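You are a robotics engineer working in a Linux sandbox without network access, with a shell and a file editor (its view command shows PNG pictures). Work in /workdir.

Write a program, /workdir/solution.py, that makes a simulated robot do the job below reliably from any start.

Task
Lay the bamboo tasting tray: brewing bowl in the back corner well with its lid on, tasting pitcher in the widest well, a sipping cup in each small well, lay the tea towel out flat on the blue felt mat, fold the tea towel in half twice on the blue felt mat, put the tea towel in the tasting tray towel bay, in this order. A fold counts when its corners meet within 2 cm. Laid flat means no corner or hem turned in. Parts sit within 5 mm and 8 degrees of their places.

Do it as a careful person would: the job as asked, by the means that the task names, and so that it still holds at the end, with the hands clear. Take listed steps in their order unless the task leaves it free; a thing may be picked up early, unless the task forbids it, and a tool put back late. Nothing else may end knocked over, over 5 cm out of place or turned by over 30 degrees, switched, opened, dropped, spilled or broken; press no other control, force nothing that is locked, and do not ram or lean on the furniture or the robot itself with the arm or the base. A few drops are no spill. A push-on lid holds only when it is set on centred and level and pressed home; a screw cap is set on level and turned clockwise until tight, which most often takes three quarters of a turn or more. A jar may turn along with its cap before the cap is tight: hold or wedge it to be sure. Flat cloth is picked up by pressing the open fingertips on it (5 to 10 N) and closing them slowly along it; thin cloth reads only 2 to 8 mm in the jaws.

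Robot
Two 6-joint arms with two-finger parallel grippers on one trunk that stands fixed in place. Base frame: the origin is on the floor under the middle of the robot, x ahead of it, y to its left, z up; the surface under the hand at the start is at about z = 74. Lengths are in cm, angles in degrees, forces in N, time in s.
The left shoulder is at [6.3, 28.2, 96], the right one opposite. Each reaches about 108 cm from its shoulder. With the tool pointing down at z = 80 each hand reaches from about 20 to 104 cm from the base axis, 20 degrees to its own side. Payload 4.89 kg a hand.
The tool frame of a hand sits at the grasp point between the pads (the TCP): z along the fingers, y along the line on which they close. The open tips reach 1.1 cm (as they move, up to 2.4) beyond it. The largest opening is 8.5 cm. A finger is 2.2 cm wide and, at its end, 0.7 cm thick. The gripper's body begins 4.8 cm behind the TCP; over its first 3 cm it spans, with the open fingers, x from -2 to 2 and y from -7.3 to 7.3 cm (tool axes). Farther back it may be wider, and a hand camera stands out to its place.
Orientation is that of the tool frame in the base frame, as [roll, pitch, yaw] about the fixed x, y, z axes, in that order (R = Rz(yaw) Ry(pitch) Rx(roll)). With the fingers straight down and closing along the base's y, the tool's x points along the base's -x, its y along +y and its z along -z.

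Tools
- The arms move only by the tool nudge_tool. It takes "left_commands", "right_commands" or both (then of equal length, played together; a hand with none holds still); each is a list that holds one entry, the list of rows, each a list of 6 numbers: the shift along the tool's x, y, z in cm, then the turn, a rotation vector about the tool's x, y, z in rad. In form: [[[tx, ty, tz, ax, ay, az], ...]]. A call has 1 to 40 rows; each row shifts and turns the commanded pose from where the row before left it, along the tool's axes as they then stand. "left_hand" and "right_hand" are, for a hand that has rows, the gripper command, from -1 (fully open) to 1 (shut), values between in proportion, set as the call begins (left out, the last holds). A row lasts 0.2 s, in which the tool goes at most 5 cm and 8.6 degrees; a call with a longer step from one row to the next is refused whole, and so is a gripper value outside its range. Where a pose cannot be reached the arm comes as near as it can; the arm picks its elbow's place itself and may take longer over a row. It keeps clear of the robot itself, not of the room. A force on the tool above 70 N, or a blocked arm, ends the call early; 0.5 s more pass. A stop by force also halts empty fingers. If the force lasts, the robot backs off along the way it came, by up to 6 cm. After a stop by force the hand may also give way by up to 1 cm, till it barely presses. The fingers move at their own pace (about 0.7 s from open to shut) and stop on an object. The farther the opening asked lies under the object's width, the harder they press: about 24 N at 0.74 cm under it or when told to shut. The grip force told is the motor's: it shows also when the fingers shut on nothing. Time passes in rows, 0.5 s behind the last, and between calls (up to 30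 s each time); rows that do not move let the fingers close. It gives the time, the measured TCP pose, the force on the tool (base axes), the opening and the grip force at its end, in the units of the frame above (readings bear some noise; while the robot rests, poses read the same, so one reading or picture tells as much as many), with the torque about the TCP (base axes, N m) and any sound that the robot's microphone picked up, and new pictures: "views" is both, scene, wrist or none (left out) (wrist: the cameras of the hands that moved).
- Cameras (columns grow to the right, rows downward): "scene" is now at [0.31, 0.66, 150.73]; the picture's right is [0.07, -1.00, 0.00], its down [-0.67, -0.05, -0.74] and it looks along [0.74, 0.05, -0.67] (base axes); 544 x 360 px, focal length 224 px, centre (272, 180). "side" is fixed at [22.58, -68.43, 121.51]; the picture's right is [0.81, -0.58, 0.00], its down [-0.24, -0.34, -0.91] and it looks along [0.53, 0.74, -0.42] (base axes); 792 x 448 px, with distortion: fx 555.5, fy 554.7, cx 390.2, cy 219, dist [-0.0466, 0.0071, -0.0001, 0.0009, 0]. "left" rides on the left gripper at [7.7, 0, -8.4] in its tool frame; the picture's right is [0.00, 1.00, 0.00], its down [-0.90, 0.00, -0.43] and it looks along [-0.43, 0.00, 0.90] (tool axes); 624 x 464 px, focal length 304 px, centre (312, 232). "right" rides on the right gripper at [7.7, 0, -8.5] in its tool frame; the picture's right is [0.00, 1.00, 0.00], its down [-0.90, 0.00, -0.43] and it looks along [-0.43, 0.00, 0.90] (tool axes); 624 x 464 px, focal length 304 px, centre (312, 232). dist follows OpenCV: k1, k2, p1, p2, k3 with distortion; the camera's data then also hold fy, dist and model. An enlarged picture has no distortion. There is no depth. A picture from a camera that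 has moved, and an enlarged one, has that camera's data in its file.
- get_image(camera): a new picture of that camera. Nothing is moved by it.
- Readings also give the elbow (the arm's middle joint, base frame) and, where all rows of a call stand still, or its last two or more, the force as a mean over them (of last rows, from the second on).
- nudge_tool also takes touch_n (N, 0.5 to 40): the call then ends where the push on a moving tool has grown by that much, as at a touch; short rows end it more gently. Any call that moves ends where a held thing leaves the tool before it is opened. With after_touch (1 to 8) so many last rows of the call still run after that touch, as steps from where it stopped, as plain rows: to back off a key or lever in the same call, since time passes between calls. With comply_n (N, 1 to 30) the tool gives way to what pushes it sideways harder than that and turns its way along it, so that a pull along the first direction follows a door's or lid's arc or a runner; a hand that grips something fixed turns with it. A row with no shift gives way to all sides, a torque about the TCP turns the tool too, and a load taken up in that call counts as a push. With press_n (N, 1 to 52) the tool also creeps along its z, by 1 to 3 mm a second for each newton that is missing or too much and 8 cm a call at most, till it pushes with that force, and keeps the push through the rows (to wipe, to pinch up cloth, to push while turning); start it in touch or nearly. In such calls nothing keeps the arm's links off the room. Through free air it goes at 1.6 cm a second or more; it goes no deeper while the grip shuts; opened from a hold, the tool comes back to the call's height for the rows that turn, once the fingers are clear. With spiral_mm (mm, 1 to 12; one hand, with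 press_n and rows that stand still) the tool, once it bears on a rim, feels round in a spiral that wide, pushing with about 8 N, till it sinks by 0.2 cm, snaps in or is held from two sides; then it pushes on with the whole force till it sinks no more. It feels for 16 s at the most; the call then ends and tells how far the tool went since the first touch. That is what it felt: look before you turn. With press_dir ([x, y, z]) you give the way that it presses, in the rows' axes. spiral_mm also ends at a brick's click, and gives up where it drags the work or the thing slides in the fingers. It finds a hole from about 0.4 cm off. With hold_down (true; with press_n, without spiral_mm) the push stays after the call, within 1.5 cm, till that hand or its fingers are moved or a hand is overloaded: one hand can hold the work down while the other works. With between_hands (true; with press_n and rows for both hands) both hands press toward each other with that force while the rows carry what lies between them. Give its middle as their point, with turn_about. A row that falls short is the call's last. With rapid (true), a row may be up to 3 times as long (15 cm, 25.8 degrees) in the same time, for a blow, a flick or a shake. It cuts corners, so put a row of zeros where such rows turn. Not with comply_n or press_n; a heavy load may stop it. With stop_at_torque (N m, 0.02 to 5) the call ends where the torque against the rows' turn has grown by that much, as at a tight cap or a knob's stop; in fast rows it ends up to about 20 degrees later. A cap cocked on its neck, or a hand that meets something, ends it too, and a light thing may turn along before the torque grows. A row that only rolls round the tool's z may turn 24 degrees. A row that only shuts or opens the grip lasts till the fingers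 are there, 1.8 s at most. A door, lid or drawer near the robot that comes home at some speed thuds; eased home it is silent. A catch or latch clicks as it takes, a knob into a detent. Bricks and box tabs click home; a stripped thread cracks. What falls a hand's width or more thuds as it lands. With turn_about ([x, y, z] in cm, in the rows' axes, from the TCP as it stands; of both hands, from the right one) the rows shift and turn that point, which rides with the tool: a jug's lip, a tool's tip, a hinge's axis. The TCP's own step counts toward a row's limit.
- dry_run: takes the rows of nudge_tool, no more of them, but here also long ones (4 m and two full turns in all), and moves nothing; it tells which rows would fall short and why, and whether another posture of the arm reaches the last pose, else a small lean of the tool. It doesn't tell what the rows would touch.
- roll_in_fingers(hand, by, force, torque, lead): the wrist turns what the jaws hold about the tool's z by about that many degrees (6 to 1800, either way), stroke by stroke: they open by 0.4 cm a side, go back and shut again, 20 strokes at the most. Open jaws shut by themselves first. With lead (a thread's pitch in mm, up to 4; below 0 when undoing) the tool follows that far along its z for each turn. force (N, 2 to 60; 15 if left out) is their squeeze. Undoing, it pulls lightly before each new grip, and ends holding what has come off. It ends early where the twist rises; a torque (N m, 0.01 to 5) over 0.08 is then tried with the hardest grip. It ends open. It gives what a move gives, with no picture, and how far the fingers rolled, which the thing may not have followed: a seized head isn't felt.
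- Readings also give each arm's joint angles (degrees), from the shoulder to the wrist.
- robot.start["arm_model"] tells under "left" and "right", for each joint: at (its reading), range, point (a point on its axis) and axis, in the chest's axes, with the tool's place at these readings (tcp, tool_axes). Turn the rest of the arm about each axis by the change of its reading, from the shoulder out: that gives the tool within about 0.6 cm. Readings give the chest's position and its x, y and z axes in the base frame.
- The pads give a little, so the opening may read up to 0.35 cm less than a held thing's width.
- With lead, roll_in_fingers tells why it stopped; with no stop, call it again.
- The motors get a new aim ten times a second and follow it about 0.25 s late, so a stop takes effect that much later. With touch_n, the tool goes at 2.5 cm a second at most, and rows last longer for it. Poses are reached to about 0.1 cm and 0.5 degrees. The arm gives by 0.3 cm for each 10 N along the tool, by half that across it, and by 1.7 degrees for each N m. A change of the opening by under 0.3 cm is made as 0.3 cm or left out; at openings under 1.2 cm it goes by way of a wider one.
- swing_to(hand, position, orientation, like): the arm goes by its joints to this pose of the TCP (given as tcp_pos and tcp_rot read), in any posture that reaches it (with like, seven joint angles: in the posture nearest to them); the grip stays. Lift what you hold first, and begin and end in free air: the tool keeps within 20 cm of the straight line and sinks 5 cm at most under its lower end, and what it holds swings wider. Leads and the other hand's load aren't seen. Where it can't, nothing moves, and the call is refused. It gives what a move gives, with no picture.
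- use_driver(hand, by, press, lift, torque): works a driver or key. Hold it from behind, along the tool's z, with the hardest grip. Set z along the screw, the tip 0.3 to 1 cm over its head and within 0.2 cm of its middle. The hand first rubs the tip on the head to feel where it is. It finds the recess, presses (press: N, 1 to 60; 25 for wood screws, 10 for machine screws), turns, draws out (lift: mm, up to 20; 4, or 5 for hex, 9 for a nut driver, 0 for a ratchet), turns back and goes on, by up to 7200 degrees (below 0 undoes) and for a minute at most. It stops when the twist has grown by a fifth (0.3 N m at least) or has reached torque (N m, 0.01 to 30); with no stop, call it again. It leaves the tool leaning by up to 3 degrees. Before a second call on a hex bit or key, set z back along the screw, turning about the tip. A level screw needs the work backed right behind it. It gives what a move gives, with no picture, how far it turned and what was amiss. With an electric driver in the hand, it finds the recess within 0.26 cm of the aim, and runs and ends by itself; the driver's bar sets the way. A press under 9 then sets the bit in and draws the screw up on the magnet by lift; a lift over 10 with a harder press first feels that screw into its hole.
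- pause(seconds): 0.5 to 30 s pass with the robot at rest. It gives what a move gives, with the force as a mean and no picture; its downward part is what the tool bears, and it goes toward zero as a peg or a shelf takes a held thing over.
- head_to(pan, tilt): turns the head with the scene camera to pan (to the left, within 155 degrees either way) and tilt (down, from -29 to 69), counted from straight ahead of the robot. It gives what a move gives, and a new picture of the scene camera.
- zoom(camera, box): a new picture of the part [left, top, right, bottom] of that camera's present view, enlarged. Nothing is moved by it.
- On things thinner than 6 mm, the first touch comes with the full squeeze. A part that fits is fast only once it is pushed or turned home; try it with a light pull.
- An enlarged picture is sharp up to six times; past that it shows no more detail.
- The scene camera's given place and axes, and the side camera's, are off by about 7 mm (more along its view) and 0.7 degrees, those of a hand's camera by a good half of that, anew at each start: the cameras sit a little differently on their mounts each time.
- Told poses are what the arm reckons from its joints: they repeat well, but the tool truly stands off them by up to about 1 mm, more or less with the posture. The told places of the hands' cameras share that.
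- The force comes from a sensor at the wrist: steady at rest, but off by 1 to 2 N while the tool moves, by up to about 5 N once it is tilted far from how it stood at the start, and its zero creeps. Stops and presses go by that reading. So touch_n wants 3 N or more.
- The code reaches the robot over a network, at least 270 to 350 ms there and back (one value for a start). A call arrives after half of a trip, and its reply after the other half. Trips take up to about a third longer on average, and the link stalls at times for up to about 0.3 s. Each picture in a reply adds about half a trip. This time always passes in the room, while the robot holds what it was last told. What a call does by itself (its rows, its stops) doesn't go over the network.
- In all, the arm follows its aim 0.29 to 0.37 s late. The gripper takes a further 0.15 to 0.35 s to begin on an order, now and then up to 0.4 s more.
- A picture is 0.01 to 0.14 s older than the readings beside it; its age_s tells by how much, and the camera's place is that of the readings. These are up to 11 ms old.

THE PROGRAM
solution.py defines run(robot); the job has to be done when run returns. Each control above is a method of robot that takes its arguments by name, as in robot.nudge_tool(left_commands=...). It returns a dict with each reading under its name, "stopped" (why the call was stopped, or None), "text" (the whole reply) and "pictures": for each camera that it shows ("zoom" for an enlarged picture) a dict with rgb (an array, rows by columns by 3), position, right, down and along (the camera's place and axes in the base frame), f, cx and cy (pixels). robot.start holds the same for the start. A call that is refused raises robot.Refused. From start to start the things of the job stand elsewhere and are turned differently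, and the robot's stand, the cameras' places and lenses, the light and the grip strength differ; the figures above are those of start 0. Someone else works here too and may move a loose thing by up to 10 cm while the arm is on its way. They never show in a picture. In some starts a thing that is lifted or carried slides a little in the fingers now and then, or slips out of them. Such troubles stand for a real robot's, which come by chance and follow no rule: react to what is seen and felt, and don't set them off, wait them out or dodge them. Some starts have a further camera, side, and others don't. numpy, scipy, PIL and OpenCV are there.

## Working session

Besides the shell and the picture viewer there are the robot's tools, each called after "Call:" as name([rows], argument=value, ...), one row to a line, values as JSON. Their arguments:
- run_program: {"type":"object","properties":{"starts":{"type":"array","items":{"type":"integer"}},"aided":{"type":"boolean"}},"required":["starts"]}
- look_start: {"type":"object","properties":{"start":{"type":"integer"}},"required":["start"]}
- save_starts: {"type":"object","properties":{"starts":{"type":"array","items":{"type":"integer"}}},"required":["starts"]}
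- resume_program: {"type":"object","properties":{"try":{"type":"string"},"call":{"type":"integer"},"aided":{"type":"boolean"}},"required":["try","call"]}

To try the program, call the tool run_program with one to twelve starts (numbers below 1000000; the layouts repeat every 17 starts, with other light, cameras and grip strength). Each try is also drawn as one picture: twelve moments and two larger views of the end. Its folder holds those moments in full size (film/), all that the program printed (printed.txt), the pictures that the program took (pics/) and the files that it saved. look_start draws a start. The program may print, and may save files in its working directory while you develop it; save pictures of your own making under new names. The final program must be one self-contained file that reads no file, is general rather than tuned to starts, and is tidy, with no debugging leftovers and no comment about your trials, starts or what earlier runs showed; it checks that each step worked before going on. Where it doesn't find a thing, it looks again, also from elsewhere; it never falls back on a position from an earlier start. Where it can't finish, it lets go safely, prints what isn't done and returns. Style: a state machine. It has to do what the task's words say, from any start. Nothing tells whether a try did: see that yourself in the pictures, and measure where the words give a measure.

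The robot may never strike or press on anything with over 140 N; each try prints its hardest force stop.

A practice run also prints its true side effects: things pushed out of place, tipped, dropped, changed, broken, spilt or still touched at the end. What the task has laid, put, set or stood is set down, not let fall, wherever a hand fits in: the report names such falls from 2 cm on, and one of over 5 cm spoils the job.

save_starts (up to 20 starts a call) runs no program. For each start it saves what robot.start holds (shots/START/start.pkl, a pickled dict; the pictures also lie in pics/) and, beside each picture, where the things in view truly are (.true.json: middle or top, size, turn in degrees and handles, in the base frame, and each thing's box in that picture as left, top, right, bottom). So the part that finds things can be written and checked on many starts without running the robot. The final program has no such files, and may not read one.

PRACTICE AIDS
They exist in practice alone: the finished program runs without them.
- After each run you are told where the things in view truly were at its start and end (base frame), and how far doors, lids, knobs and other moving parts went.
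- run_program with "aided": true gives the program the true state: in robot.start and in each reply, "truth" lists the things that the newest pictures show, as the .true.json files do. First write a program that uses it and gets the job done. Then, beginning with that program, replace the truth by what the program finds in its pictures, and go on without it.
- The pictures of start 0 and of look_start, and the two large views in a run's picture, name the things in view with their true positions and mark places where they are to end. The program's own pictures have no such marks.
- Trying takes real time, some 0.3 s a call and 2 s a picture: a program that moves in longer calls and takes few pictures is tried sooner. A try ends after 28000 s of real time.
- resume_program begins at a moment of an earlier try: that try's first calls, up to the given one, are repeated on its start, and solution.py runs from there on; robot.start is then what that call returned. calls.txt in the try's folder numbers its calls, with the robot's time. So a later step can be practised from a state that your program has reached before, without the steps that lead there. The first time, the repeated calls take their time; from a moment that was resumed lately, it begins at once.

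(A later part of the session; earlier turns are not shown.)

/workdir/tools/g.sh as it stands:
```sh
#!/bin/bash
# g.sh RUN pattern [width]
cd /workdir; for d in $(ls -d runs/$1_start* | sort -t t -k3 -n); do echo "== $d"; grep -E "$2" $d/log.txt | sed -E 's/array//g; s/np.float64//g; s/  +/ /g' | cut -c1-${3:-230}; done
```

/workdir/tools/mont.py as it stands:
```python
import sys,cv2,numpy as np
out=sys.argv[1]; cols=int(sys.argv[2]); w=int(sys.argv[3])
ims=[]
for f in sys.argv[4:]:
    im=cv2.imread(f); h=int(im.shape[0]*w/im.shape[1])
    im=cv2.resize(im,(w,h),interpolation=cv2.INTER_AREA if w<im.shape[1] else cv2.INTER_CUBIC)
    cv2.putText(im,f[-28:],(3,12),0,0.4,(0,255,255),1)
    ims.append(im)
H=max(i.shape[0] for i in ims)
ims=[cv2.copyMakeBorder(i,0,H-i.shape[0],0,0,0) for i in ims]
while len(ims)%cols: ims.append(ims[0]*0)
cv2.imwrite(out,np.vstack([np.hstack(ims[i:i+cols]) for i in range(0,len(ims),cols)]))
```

```bash
cd /workdir; tools/g.sh 025 "VARIANT|GAPS|GRAB (f1|bay|re)|Trouble|SHORT|BITE|^HANG " 210 | sed -E "s/\[\(\[.*//; s/: \(([0-9.]+), ([0-9.]+)\)/=\2/g; s/'//g"
```

```text
== runs/025_start0
VARIANT keep 2.4 one 2.4 -55
GAPS0 {03=1.1, 12=0.7}
GRAB f1 [(0.29, 23.6), (0.23, 23.8)] 
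BITE 1.0522843962239108
HANG [[62.9, -12.5, 102.6], [62.8, -11.4, 74.8], [62.8, -11.2, 74.3], [63.0, -12.3, 101.9]] 
GAPS1 {01=1.0, 02=1.1, 03=1.1, 12=0.3, 13=0.6, 23=0.8}
GRAB bay [(1.04, 23.3), (8.53, 0.1)] 
GAPS2 {01=4.2, 02=2.9, 03=4.0, 12=4.3, 13=4.5, 23=2.4} [[-6.4, -8.9], [-2.2, -8.6], [-5.7, -6.2], [-5.1, -6.5]]
== runs/025_start1
VARIANT regrip 3.0 two 2.4 -55
GAPS0 {03=1.3, 12=0.6}
GRAB re [(0.24, 21.0), (0.0, 16.9)] 
GAPS0b {03=1.2, 12=0.3}
GRAB f1 [(0.24, 20.5), (0.19, 20.6)] 
BITE 2.1751519623012285
HANG [[63.0, -12.8, 101.5], [63.7, -8.4, 74.5], [67.1, -5.8, 74.5], [64.5, 1.7, 92.8]] 
GAPS1 {01=2.5, 02=2.5, 12=3.0}
GRAB bay [(0.19, 20.8), (0.55, 15.0)] 
GAPS2 {01=2.4, 02=1.2, 12=3.1} [[-5.6, -7.3], [-4.1, -9.2], [-5.0, -6.2], [4.7, 4.6]]
== runs/025_start2
VARIANT spine 3.0 sym 2.4 -55
GAPS0 {03=0.6, 12=0.6}
GAPS0b {03=0.6, 12=0.6}
GRAB f1 [(0.23, 36.0), (0.2, 35.4)] 
BITE 2.2609551674767516
HANG [[63.0, -13.0, 101.5], [64.1, -12.7, 74.5], [65.2, -12.6, 74.5], [63.1, -13.0, 101.5]] 
GAPS1 {01=1.7, 02=1.3, 03=0.5, 12=0.4, 13=2.0, 23=1.6}
GRAB bay [(0.39, 35.5), (8.5, 0.2)] 
GAPS2 {01=1.1, 02=0.9, 03=0.8, 12=1.3, 13=1.1, 23=1.6} [[-5.9, -6.7], [-5.9, -5.9], [-5.9, -7.2], [-6.0, -6.0]]
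== runs/025_start3
VARIANT end 2.4 one 2.4 -65
GAPS0 {03=0.6, 12=0.8}
GAPS0b {03=2.6, 12=2.7}
GRAB f1 [(0.0, 22.4), (0.12, 29.9)] 
BITE 0.6284682447096941
 raise Trouble("the towel has left the fingers")
<run_path>.Trouble: the towel has left the fingers
== runs/025_start4
VARIANT keep 2.4 two 2.4 -65
GAPS0 {03=0.6, 12=0.7}
GRAB f1 [(0.28, 23.6), (0.25, 24.0)] 
BITE 1.0574229068020031
HANG [[63.0, -12.4, 102.5], [62.8, -11.3, 74.8], [62.7, -10.7, 74.2], [63.1, -12.5, 101.6]] 
GAPS1 {01=0.8, 02=0.7, 03=0.9, 12=0.2, 13=0.2, 23=0.4}
GRAB bay [(0.37, 23.8), (1.08, 17.8)] 
GAPS2 {01=1.4, 02=7.6, 03=4.9, 12=6.9, 13=4.7, 23=3.3} [[-7.6, -2.0], [-6.3, -1.5], [-1.7, -6.7], [-5.0, -6.1]]
== runs/025_start5
VARIANT regrip 3.0 sym 2.4 -65
GAPS0 {03=0.5, 12=0.5}
GRAB re [(0.24, 30.6), (0.0, 25.5)] 
GAPS0b {03=0.5, 12=0.3}
GRAB f1 [(0.24, 31.1), (0.24, 30.9)] 
BITE 2.1660696373829893
HANG [[63.1, -12.7, 101.5], [63.6, -8.4, 74.5], [64.7, -8.0, 74.5], [63.1, -13.0, 100.7]] 
GAPS1 {01=1.1, 02=0.7, 03=1.8, 12=0.4, 13=1.1, 23=1.4}
GRAB bay [(0.19, 30.5), (8.51, 0.1)] 
GAPS2 {01=4.4, 02=2.4, 03=3.3, 12=6.6, 13=6.4, 23=2.2} [[-4.4, -7.5], [-0.2, -8.7], [-6.1, -5.8], [-4.8, -4.4]]
== runs/025_start6
VARIANT spine 3.0 one 3.2 -55
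GAPS0 {03=0.7, 12=0.6}
GAPS0b {03=0.4, 12=0.8}
GRAB f1 [(0.24, 42.8), (0.15, 42.5)] 
BITE 1.7559199221544475
HANG [[63.1, -12.7, 101.9], [62.9, -12.2, 74.1], [63.4, -12.4, 74.5], [63.2, -13.0, 102.0]] 
GAPS1 {01=1.6, 02=1.1, 03=0.2, 12=0.7, 13=1.6, 23=1.1}
GRAB bay [(0.36, 42.3), (8.52, 0.1)] 
GAPS2 {01=0.2, 02=2.2, 03=1.6, 12=2.4, 13=1.8, 23=1.5} [[-4.9, -4.9], [-5.0, -4.7], [-2.8, -5.6], [-4.1, -6.3]]
== runs/025_start7
VARIANT end 2.4 two 3.2 -55
GAPS0 {03=1.9, 12=0.7}
GAPS0b {03=2.4, 12=1.9}
GRAB f1 [(0.0, 19.2), (0.0, 17.8)] 
BITE 0.17911017891983505
 raise Trouble("the towel has left the fingers")
<run_path>.Trouble: the towel has left the fingers
== runs/025_start8
VARIANT keep 2.4 sym 3.2 -55
GAPS0 {01=0.4, 23=0.7}
GRAB f1 [(0.25, 26.5), (0.25, 25.2)] 
BITE 1.2977634889095384
HANG [[63.1, -11.6, 104.5], [63.1, -11.7, 104.5], [62.8, -10.8, 75.2], [62.9, -10.6, 74.9]] 
GAPS1 {01=0.3, 02=0.7, 03=0.8, 12=0.8, 13=0.8, 23=0.3}
GRAB bay [(0.22, 26.5), (8.53, 0.1)] 
GAPS2 {01=3.3, 02=2.5, 03=1.4, 12=3.9, 13=2.8, 23=1.4} [[-6.5, -6.8], [-7.5, -3.8], [-4.2, -5.8], [-5.6, -5.8]]
== runs/025_start9
VARIANT regrip 3.0 one 3.2 -65
GAPS0 {03=1.4, 12=0.6}
GRAB re [(0.21, 30.7), (0.0, 25.1)] 
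GAPS0b {03=1.2, 12=0.5}
GRAB f1 [(0.23, 30.5), (0.0, 25.4)] 
BITE 1.751478745847237
 raise Trouble("the towel has left the fingers")
<run_path>.Trouble: the towel has left the fingers
== runs/025_start10
VARIANT spine 3.0 two 3.2 -65
GAPS0 {01=0.4, 23=1.0}
GAPS0b {01=1.7, 23=1.8}
GRAB f1 [(0.25, 42.9), (0.15, 43.2)] 
BITE 1.3540899756401785
HANG [[63.1, -11.8, 105.4], [62.1, 0.6, 95.0], [65.6, -9.2, 74.5], [64.1, -11.9, 76.2]] 
GAPS1 {02=3.8, 03=1.4, 23=3.8}
GRAB bay [(0.44, 43.1), (0.32, 42.8)] 
GAPS2 {02=4.2, 03=1.6, 23=5.6} [[-6.1, -4.5], [3.2, 3.7], [-8.1, -0.8], [-5.7, -5.7]]
== runs/025_start11
VARIANT end 2.4 sym 3.2 -65
GAPS0 {03=1.5, 12=0.7}
GAPS0b {03=0.8, 12=1.4}
GRAB f1 [(0.0, 15.3), (0.0, 15.5)] 
BITE 0.8244157773342664
 raise Trouble("the towel has left the fingers")
<run_path>.Trouble: the towel has left the fingers
```

```bash
cd /workdir; python3 tools/mont.py out/m.png 6 300 $(for s in 0 1 2 3 4 5 6 7 8 9 10 11; do ls runs/025_start$s/s_*f1open_side.png; done) $(for s in 0 1 2 3 4 5 6 7 8 9 10 11; do ls runs/025_start$s/j_*f1open_r.png; done)
```

```text
(no output)
```

View /workdir/out/m.png

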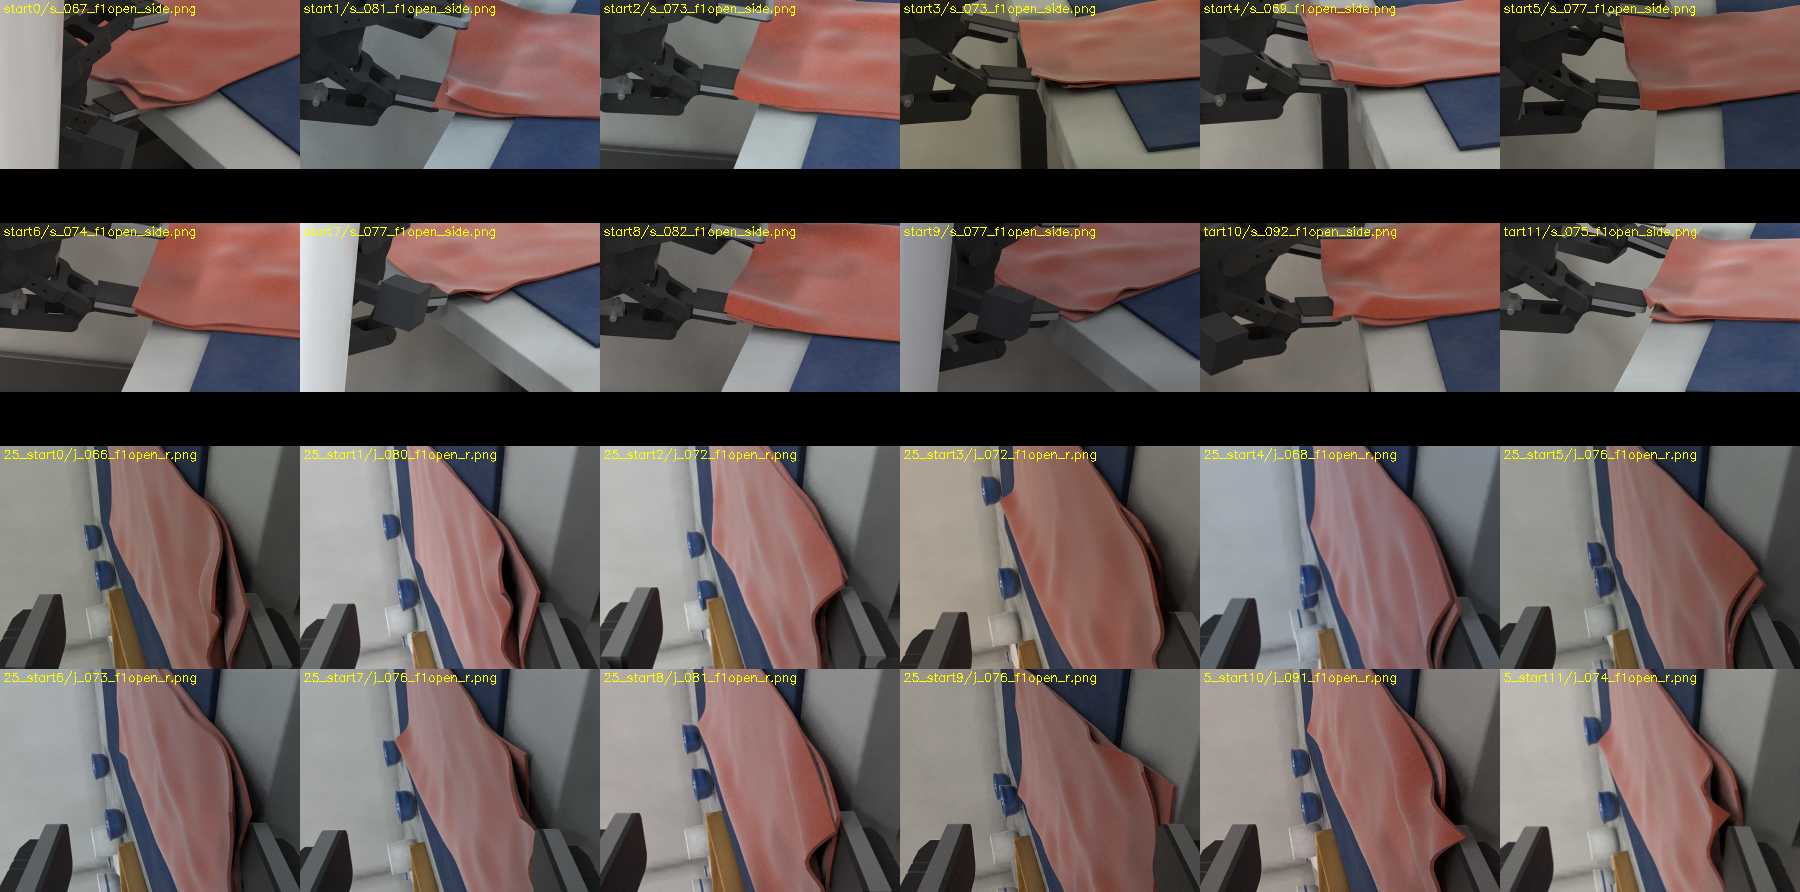

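```bash
cd /workdir; for s in 0 1 2 3 4 5 6 7 8 9 10 11; do f=runs/025_start$s/log.txt; echo "== $s $(grep VARIANT $f)"; grep -E "^LENGTH" $f | cut -c1-70|tr '\n' ' '; echo; grep -E "^LOOK.*(fold0|edge)" $f | sed -E 's/^LOOK [0-9]+ //; s/\[[-0-9. ]+\] True own/own/' | cut -c1-220; grep -E "^HELD " $f | cut -c1-100; done
```

```text
== 0 VARIANT keep 2.4 one 2.4 -55
LENGTH 26.425535636858005 [26.77 28.11 25.68 29.31] 
fold0 area 389 [70.16 -5.62] 1.1 [27.53 14.69] [14.08 26.12 13.04 26.15] own [[56.6, -12.9, 73.1], [83.8, -12.0, 74.5], [84.0, -12.6, 74.7], [56.5, -12.5, 74.1]] 0.51 75.4
HELD [[57.9, -12.6, 77.9], [83.8, -12.0, 74.5], [84.0, -12.6, 74.7], [58.4, -12.4, 77.9]] {'left': n
== 1 VARIANT regrip 3.0 two 2.4 -55
LENGTH 26.16505749722081 [26.9  28.11 25.03 28.91] LENGTH 27.450880004155405 
fold0 area 398 [78.63 -6.23] 0.4 [27.82 14.7 ] [13.84 27.2  13.52 27.3 ] own [[64.5, -13.2, 74.5], [92.1, -12.8, 74.5], [92.5, -13.2, 74.7], [65.2, -12.9, 75.5]] 0.5 75.6
edge area 394 [70.15 -4.14] 9.0 [27.59 14.7 ] [14.09 25.48 14.02 26.85] own [[57.4, -13.3, 73.6], [84.6, -8.9, 74.5], [84.8, -9.1, 74.7], [57.7, -13.0, 74.7]] 0.51 75.3
HELD [[58.7, -12.9, 77.7], [84.6, -8.9, 74.5], [84.8, -9.1, 74.7], [60.0, -11.9, 78.9]] {'left': np.
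== 2 VARIANT spine 3.0 sym 2.4 -55
LENGTH 26.549049338249606 [26.73 27.77 25.97 29.07] LENGTH 27.732077493413573 
fold0 area 399 [78.68 -6.24] -0.5 [27.97 14.64] [13.9  27.46 13.37 27.6 ] own [[64.6, -13.0, 74.5], [92.3, -12.9, 74.5], [92.6, -13.4, 74.7], [65.1, -13.0, 74.8]] 0.5 75.7
edge area 394 [70.38 -5.96] 2.2 [28.02 14.86] [14.03 26.09 13.04 27.53] own [[57.3, -13.0, 73.8], [84.7, -12.2, 74.5], [84.3, -12.6, 74.7], [56.9, -13.1, 74.3]] 0.5 75.7
HELD [[59.0, -13.0, 77.6], [84.7, -12.2, 74.5], [84.3, -12.6, 74.7], [58.8, -13.0, 77.7]] {'left': n
== 3 VARIANT end 2.4 one 2.4 -65
LENGTH 26.49490939683726 [26.75 28.97 25.84 29.21] LENGTH 27.696091797844648 
fold0 area 402 [78.45 -6.1 ] 1.1 [28.14 14.72] [14.03 27.31 13.48 27.68] own [[64.6, -13.0, 74.9], [92.2, -12.5, 74.5], [92.7, -13.1, 74.7], [65.1, -13.3, 75.0]] 0.51 75.7
edge area 413 [71.98 -6.41] -2.0 [28.84 14.98] [14.42 27.86 13.56 27.  ] own [[59.9, -13.4, 74.6], [86.3, -12.1, 74.5], [84.9, -14.4, 74.5], [57.4, -12.9, 74.0]] 0.53 76.4
HELD [[59.7, -13.3, 74.7], [86.3, -12.1, 74.5], [84.9, -14.4, 74.5], [59.0, -12.4, 77.7]] {'left': n
== 4 VARIANT keep 2.4 two 2.4 -65
LENGTH 26.522943881056865 [26.97 27.72 25.68 28.81] 
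fold0 area 398 [70.3  -5.44] 1.3 [27.8  14.91] [14.04 26.86 14.38 26.91] own [[56.8, -13.0, 73.5], [84.2, -11.5, 74.5], [84.2, -12.2, 74.7], [57.0, -13.0, 74.1]] 0.51 75.7
HELD [[58.3, -12.4, 77.9], [84.2, -11.5, 74.5], [84.2, -12.2, 74.7], [58.9, -12.6, 77.8]] {'left': n
== 5 VARIANT regrip 3.0 sym 2.4 -65
LENGTH 26.531197940452856 [26.93 27.52 25.73 29.05] LENGTH 27.40839846245016 
fold0 area 405 [78.83 -6.19] 0.5 [27.98 14.94] [14.24 27.06 13.54 27.36] own [[64.7, -13.0, 74.5], [92.3, -12.7, 74.5], [92.6, -13.0, 74.7], [65.2, -13.1, 74.7]] 0.51 75.7
edge area 397 [70.27 -3.98] 9.5 [27.75 14.94] [14.52 25.56 13.36 27.11] own [[57.5, -13.2, 73.9], [84.7, -8.6, 74.5], [84.8, -8.8, 74.7], [57.9, -13.3, 74.2]] 0.51 75.2
HELD [[58.9, -12.7, 77.6], [84.7, -8.6, 74.5], [84.9, -8.8, 74.7], [59.5, -13.0, 77.6]] {'left': np.
== 6 VARIANT spine 3.0 one 3.2 -55
LENGTH 26.54814523483012 [26.94 29.3  25.75 29.03] LENGTH 27.62264023681183 
fold0 area 405 [78.51 -6.18] 0.4 [27.94 14.73] [14.05 27.32 13.84 27.52] own [[64.5, -13.1, 74.5], [92.2, -12.6, 74.5], [92.4, -13.1, 74.7], [65.0, -13.5, 74.7]] 0.51 75.7
edge area 397 [70.73 -5.91] 2.5 [27.9  14.73] [13.79 26.54 13.72 27.2 ] own [[57.4, -13.2, 74.0], [85.0, -12.0, 74.5], [84.3, -12.3, 74.7], [57.2, -13.5, 74.1]] 0.5 75.3
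HELD [[59.2, -12.7, 77.7], [85.0, -12.0, 74.5], [84.3, -12.3, 74.7], [59.0, -12.9, 77.8]] {'left': n
== 7 VARIANT end 2.4 two 3.2 -55
LENGTH 26.502601028840207 [26.76 28.81 25.84 29.09] LENGTH 27.56589097489738 
fold0 area 396 [78.44 -6.34] 0.8 [27.94 14.6 ] [14.05 27.29 12.04 27.44] own [[64.7, -11.7, 76.2], [92.0, -12.9, 74.5], [92.5, -13.3, 74.7], [65.8, -12.9, 77.1]] 0.5 77.1
edge area 407 [72.04 -5.89] 1.1 [28.72 14.61] [13.6  27.93 13.8  27.15] own [[60.5, -13.6, 74.2], [86.7, -11.3, 74.5], [85.6, -12.8, 74.5], [58.1, -13.2, 74.4]] 0.52 76.5
HELD [[60.4, -13.6, 74.2], [86.7, -11.3, 74.5], [85.6, -12.8, 74.5], [58.1, -13.2, 74.4]] {'left': n
== 8 VARIANT keep 2.4 sym 3.2 -55
LENGTH 28.90878115413526 [28.79 26.05 28.63 25.92] 
fold0 area 391 [71.31 -5.14] 0.4 [29.83 13.64] [12.37 29.27 12.18 29.28] own [[56.7, -11.6, 73.8], [57.0, -11.9, 73.7], [86.2, -10.6, 74.6], [86.2, -11.3, 74.5]] 0.51 75.9
HELD [[58.1, -11.5, 78.0], [58.3, -11.7, 77.8], [86.2, -10.6, 74.6], [86.2, -11.3, 74.5]] {'left': n
== 9 VARIANT regrip 3.0 one 3.2 -65
LENGTH 26.549086986433036 [26.97 28.93 25.73 28.99] LENGTH 27.809278154255967 
fold0 area 399 [78.64 -6.12] 0.4 [27.95 14.61] [13.85 27.52 13.37 27.7 ] own [[64.7, -12.9, 74.5], [92.4, -12.5, 74.5], [92.6, -13.1, 74.6], [65.7, -13.2, 75.4]] 0.5 75.7
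edge area 401 [71.   -4.06] 12.5 [28.06 14.63] [13.84 27.58 13.97 27.02] own [[58.8, -13.9, 74.1], [85.7, -7.7, 74.5], [85.9, -8.1, 74.7], [59.8, -14.0, 74.8]] 0.51 75.6
HELD [[58.8, -13.8, 74.1], [85.7, -7.7, 74.5], [85.9, -8.1, 74.6], [59.8, -13.8, 75.0]] {'left': np.
== 10 VARIANT spine 3.0 two 3.2 -65
LENGTH 28.60247796414279 [28.88 26.5  27.92 25.67] LENGTH 29.515949303288696 
fold0 area 396 [78.47 -5.84] 0.2 [30.17 13.47] [12.38 29.76 12.56 28.87] own [[63.8, -12.3, 74.5], [64.0, -11.9, 74.5], [93.5, -11.0, 74.6], [92.8, -11.7, 74.5]] 0.5 76.1
edge area 398 [71.78 -5.52] 1.5 [30.9  13.59] [11.78 27.51 12.93 30.02] own [[56.4, -12.2, 73.6], [58.0, -12.2, 74.1], [87.2, -10.5, 74.6], [85.5, -11.2, 74.5]] 0.5 75.7
HELD [[57.9, -11.9, 78.1], [59.5, -12.0, 77.6], [87.2, -10.5, 74.6], [85.5, -11.2, 74.5]] {'left': n
== 11 VARIANT end 2.4 sym 3.2 -65
LENGTH 26.383373585524467 [27.   26.99 25.37 29.1 ] LENGTH 27.64657020494707 
fold0 area 402 [78.46 -6.23] 0.4 [27.9  14.72] [14.06 27.56 13.36 27.33] own [[64.6, -13.0, 74.9], [92.2, -12.5, 74.5], [92.4, -13.1, 74.7], [66.0, -12.6, 74.7]] 0.5 75.7
edge area 410 [71.37 -5.82] 0.5 [28.35 14.85] [13.52 27.91 13.29 27.2 ] own [[58.6, -13.4, 74.5], [85.7, -11.7, 74.5], [84.9, -12.8, 74.6], [58.3, -12.7, 74.2]] 0.51 76.4
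HELD [[58.5, -13.4, 74.5], [85.7, -11.7, 74.5], [84.9, -12.8, 74.6], [58.1, -13.0, 74.3]] {'left': n
```

```bash
cd /workdir; python3 tools/mont.py out/m.png 6 300 $(for s in 0 4 2 6 8 5; do ls runs/025_start$s/s_*fold1_side.png; done; for s in 0 4 2 6 8 5; do ls runs/025_start$s/j_*spine_l.png; done; for s in 0 4 2 6 8 5; do ls runs/025_start$s/j_*spineshut_l.png; done; for s in 0 4 2 6 8 5; do ls runs/025_start$s/s_*_spine_side.png; done; for s in 0 4 2 6 8 5; do ls runs/025_start$s/s_*bayhang_side.png; done;  for s in 0 4 2 6 8 5; do ls runs/025_start$s/v_*bay.png; done)
```

```text
(no output)
```

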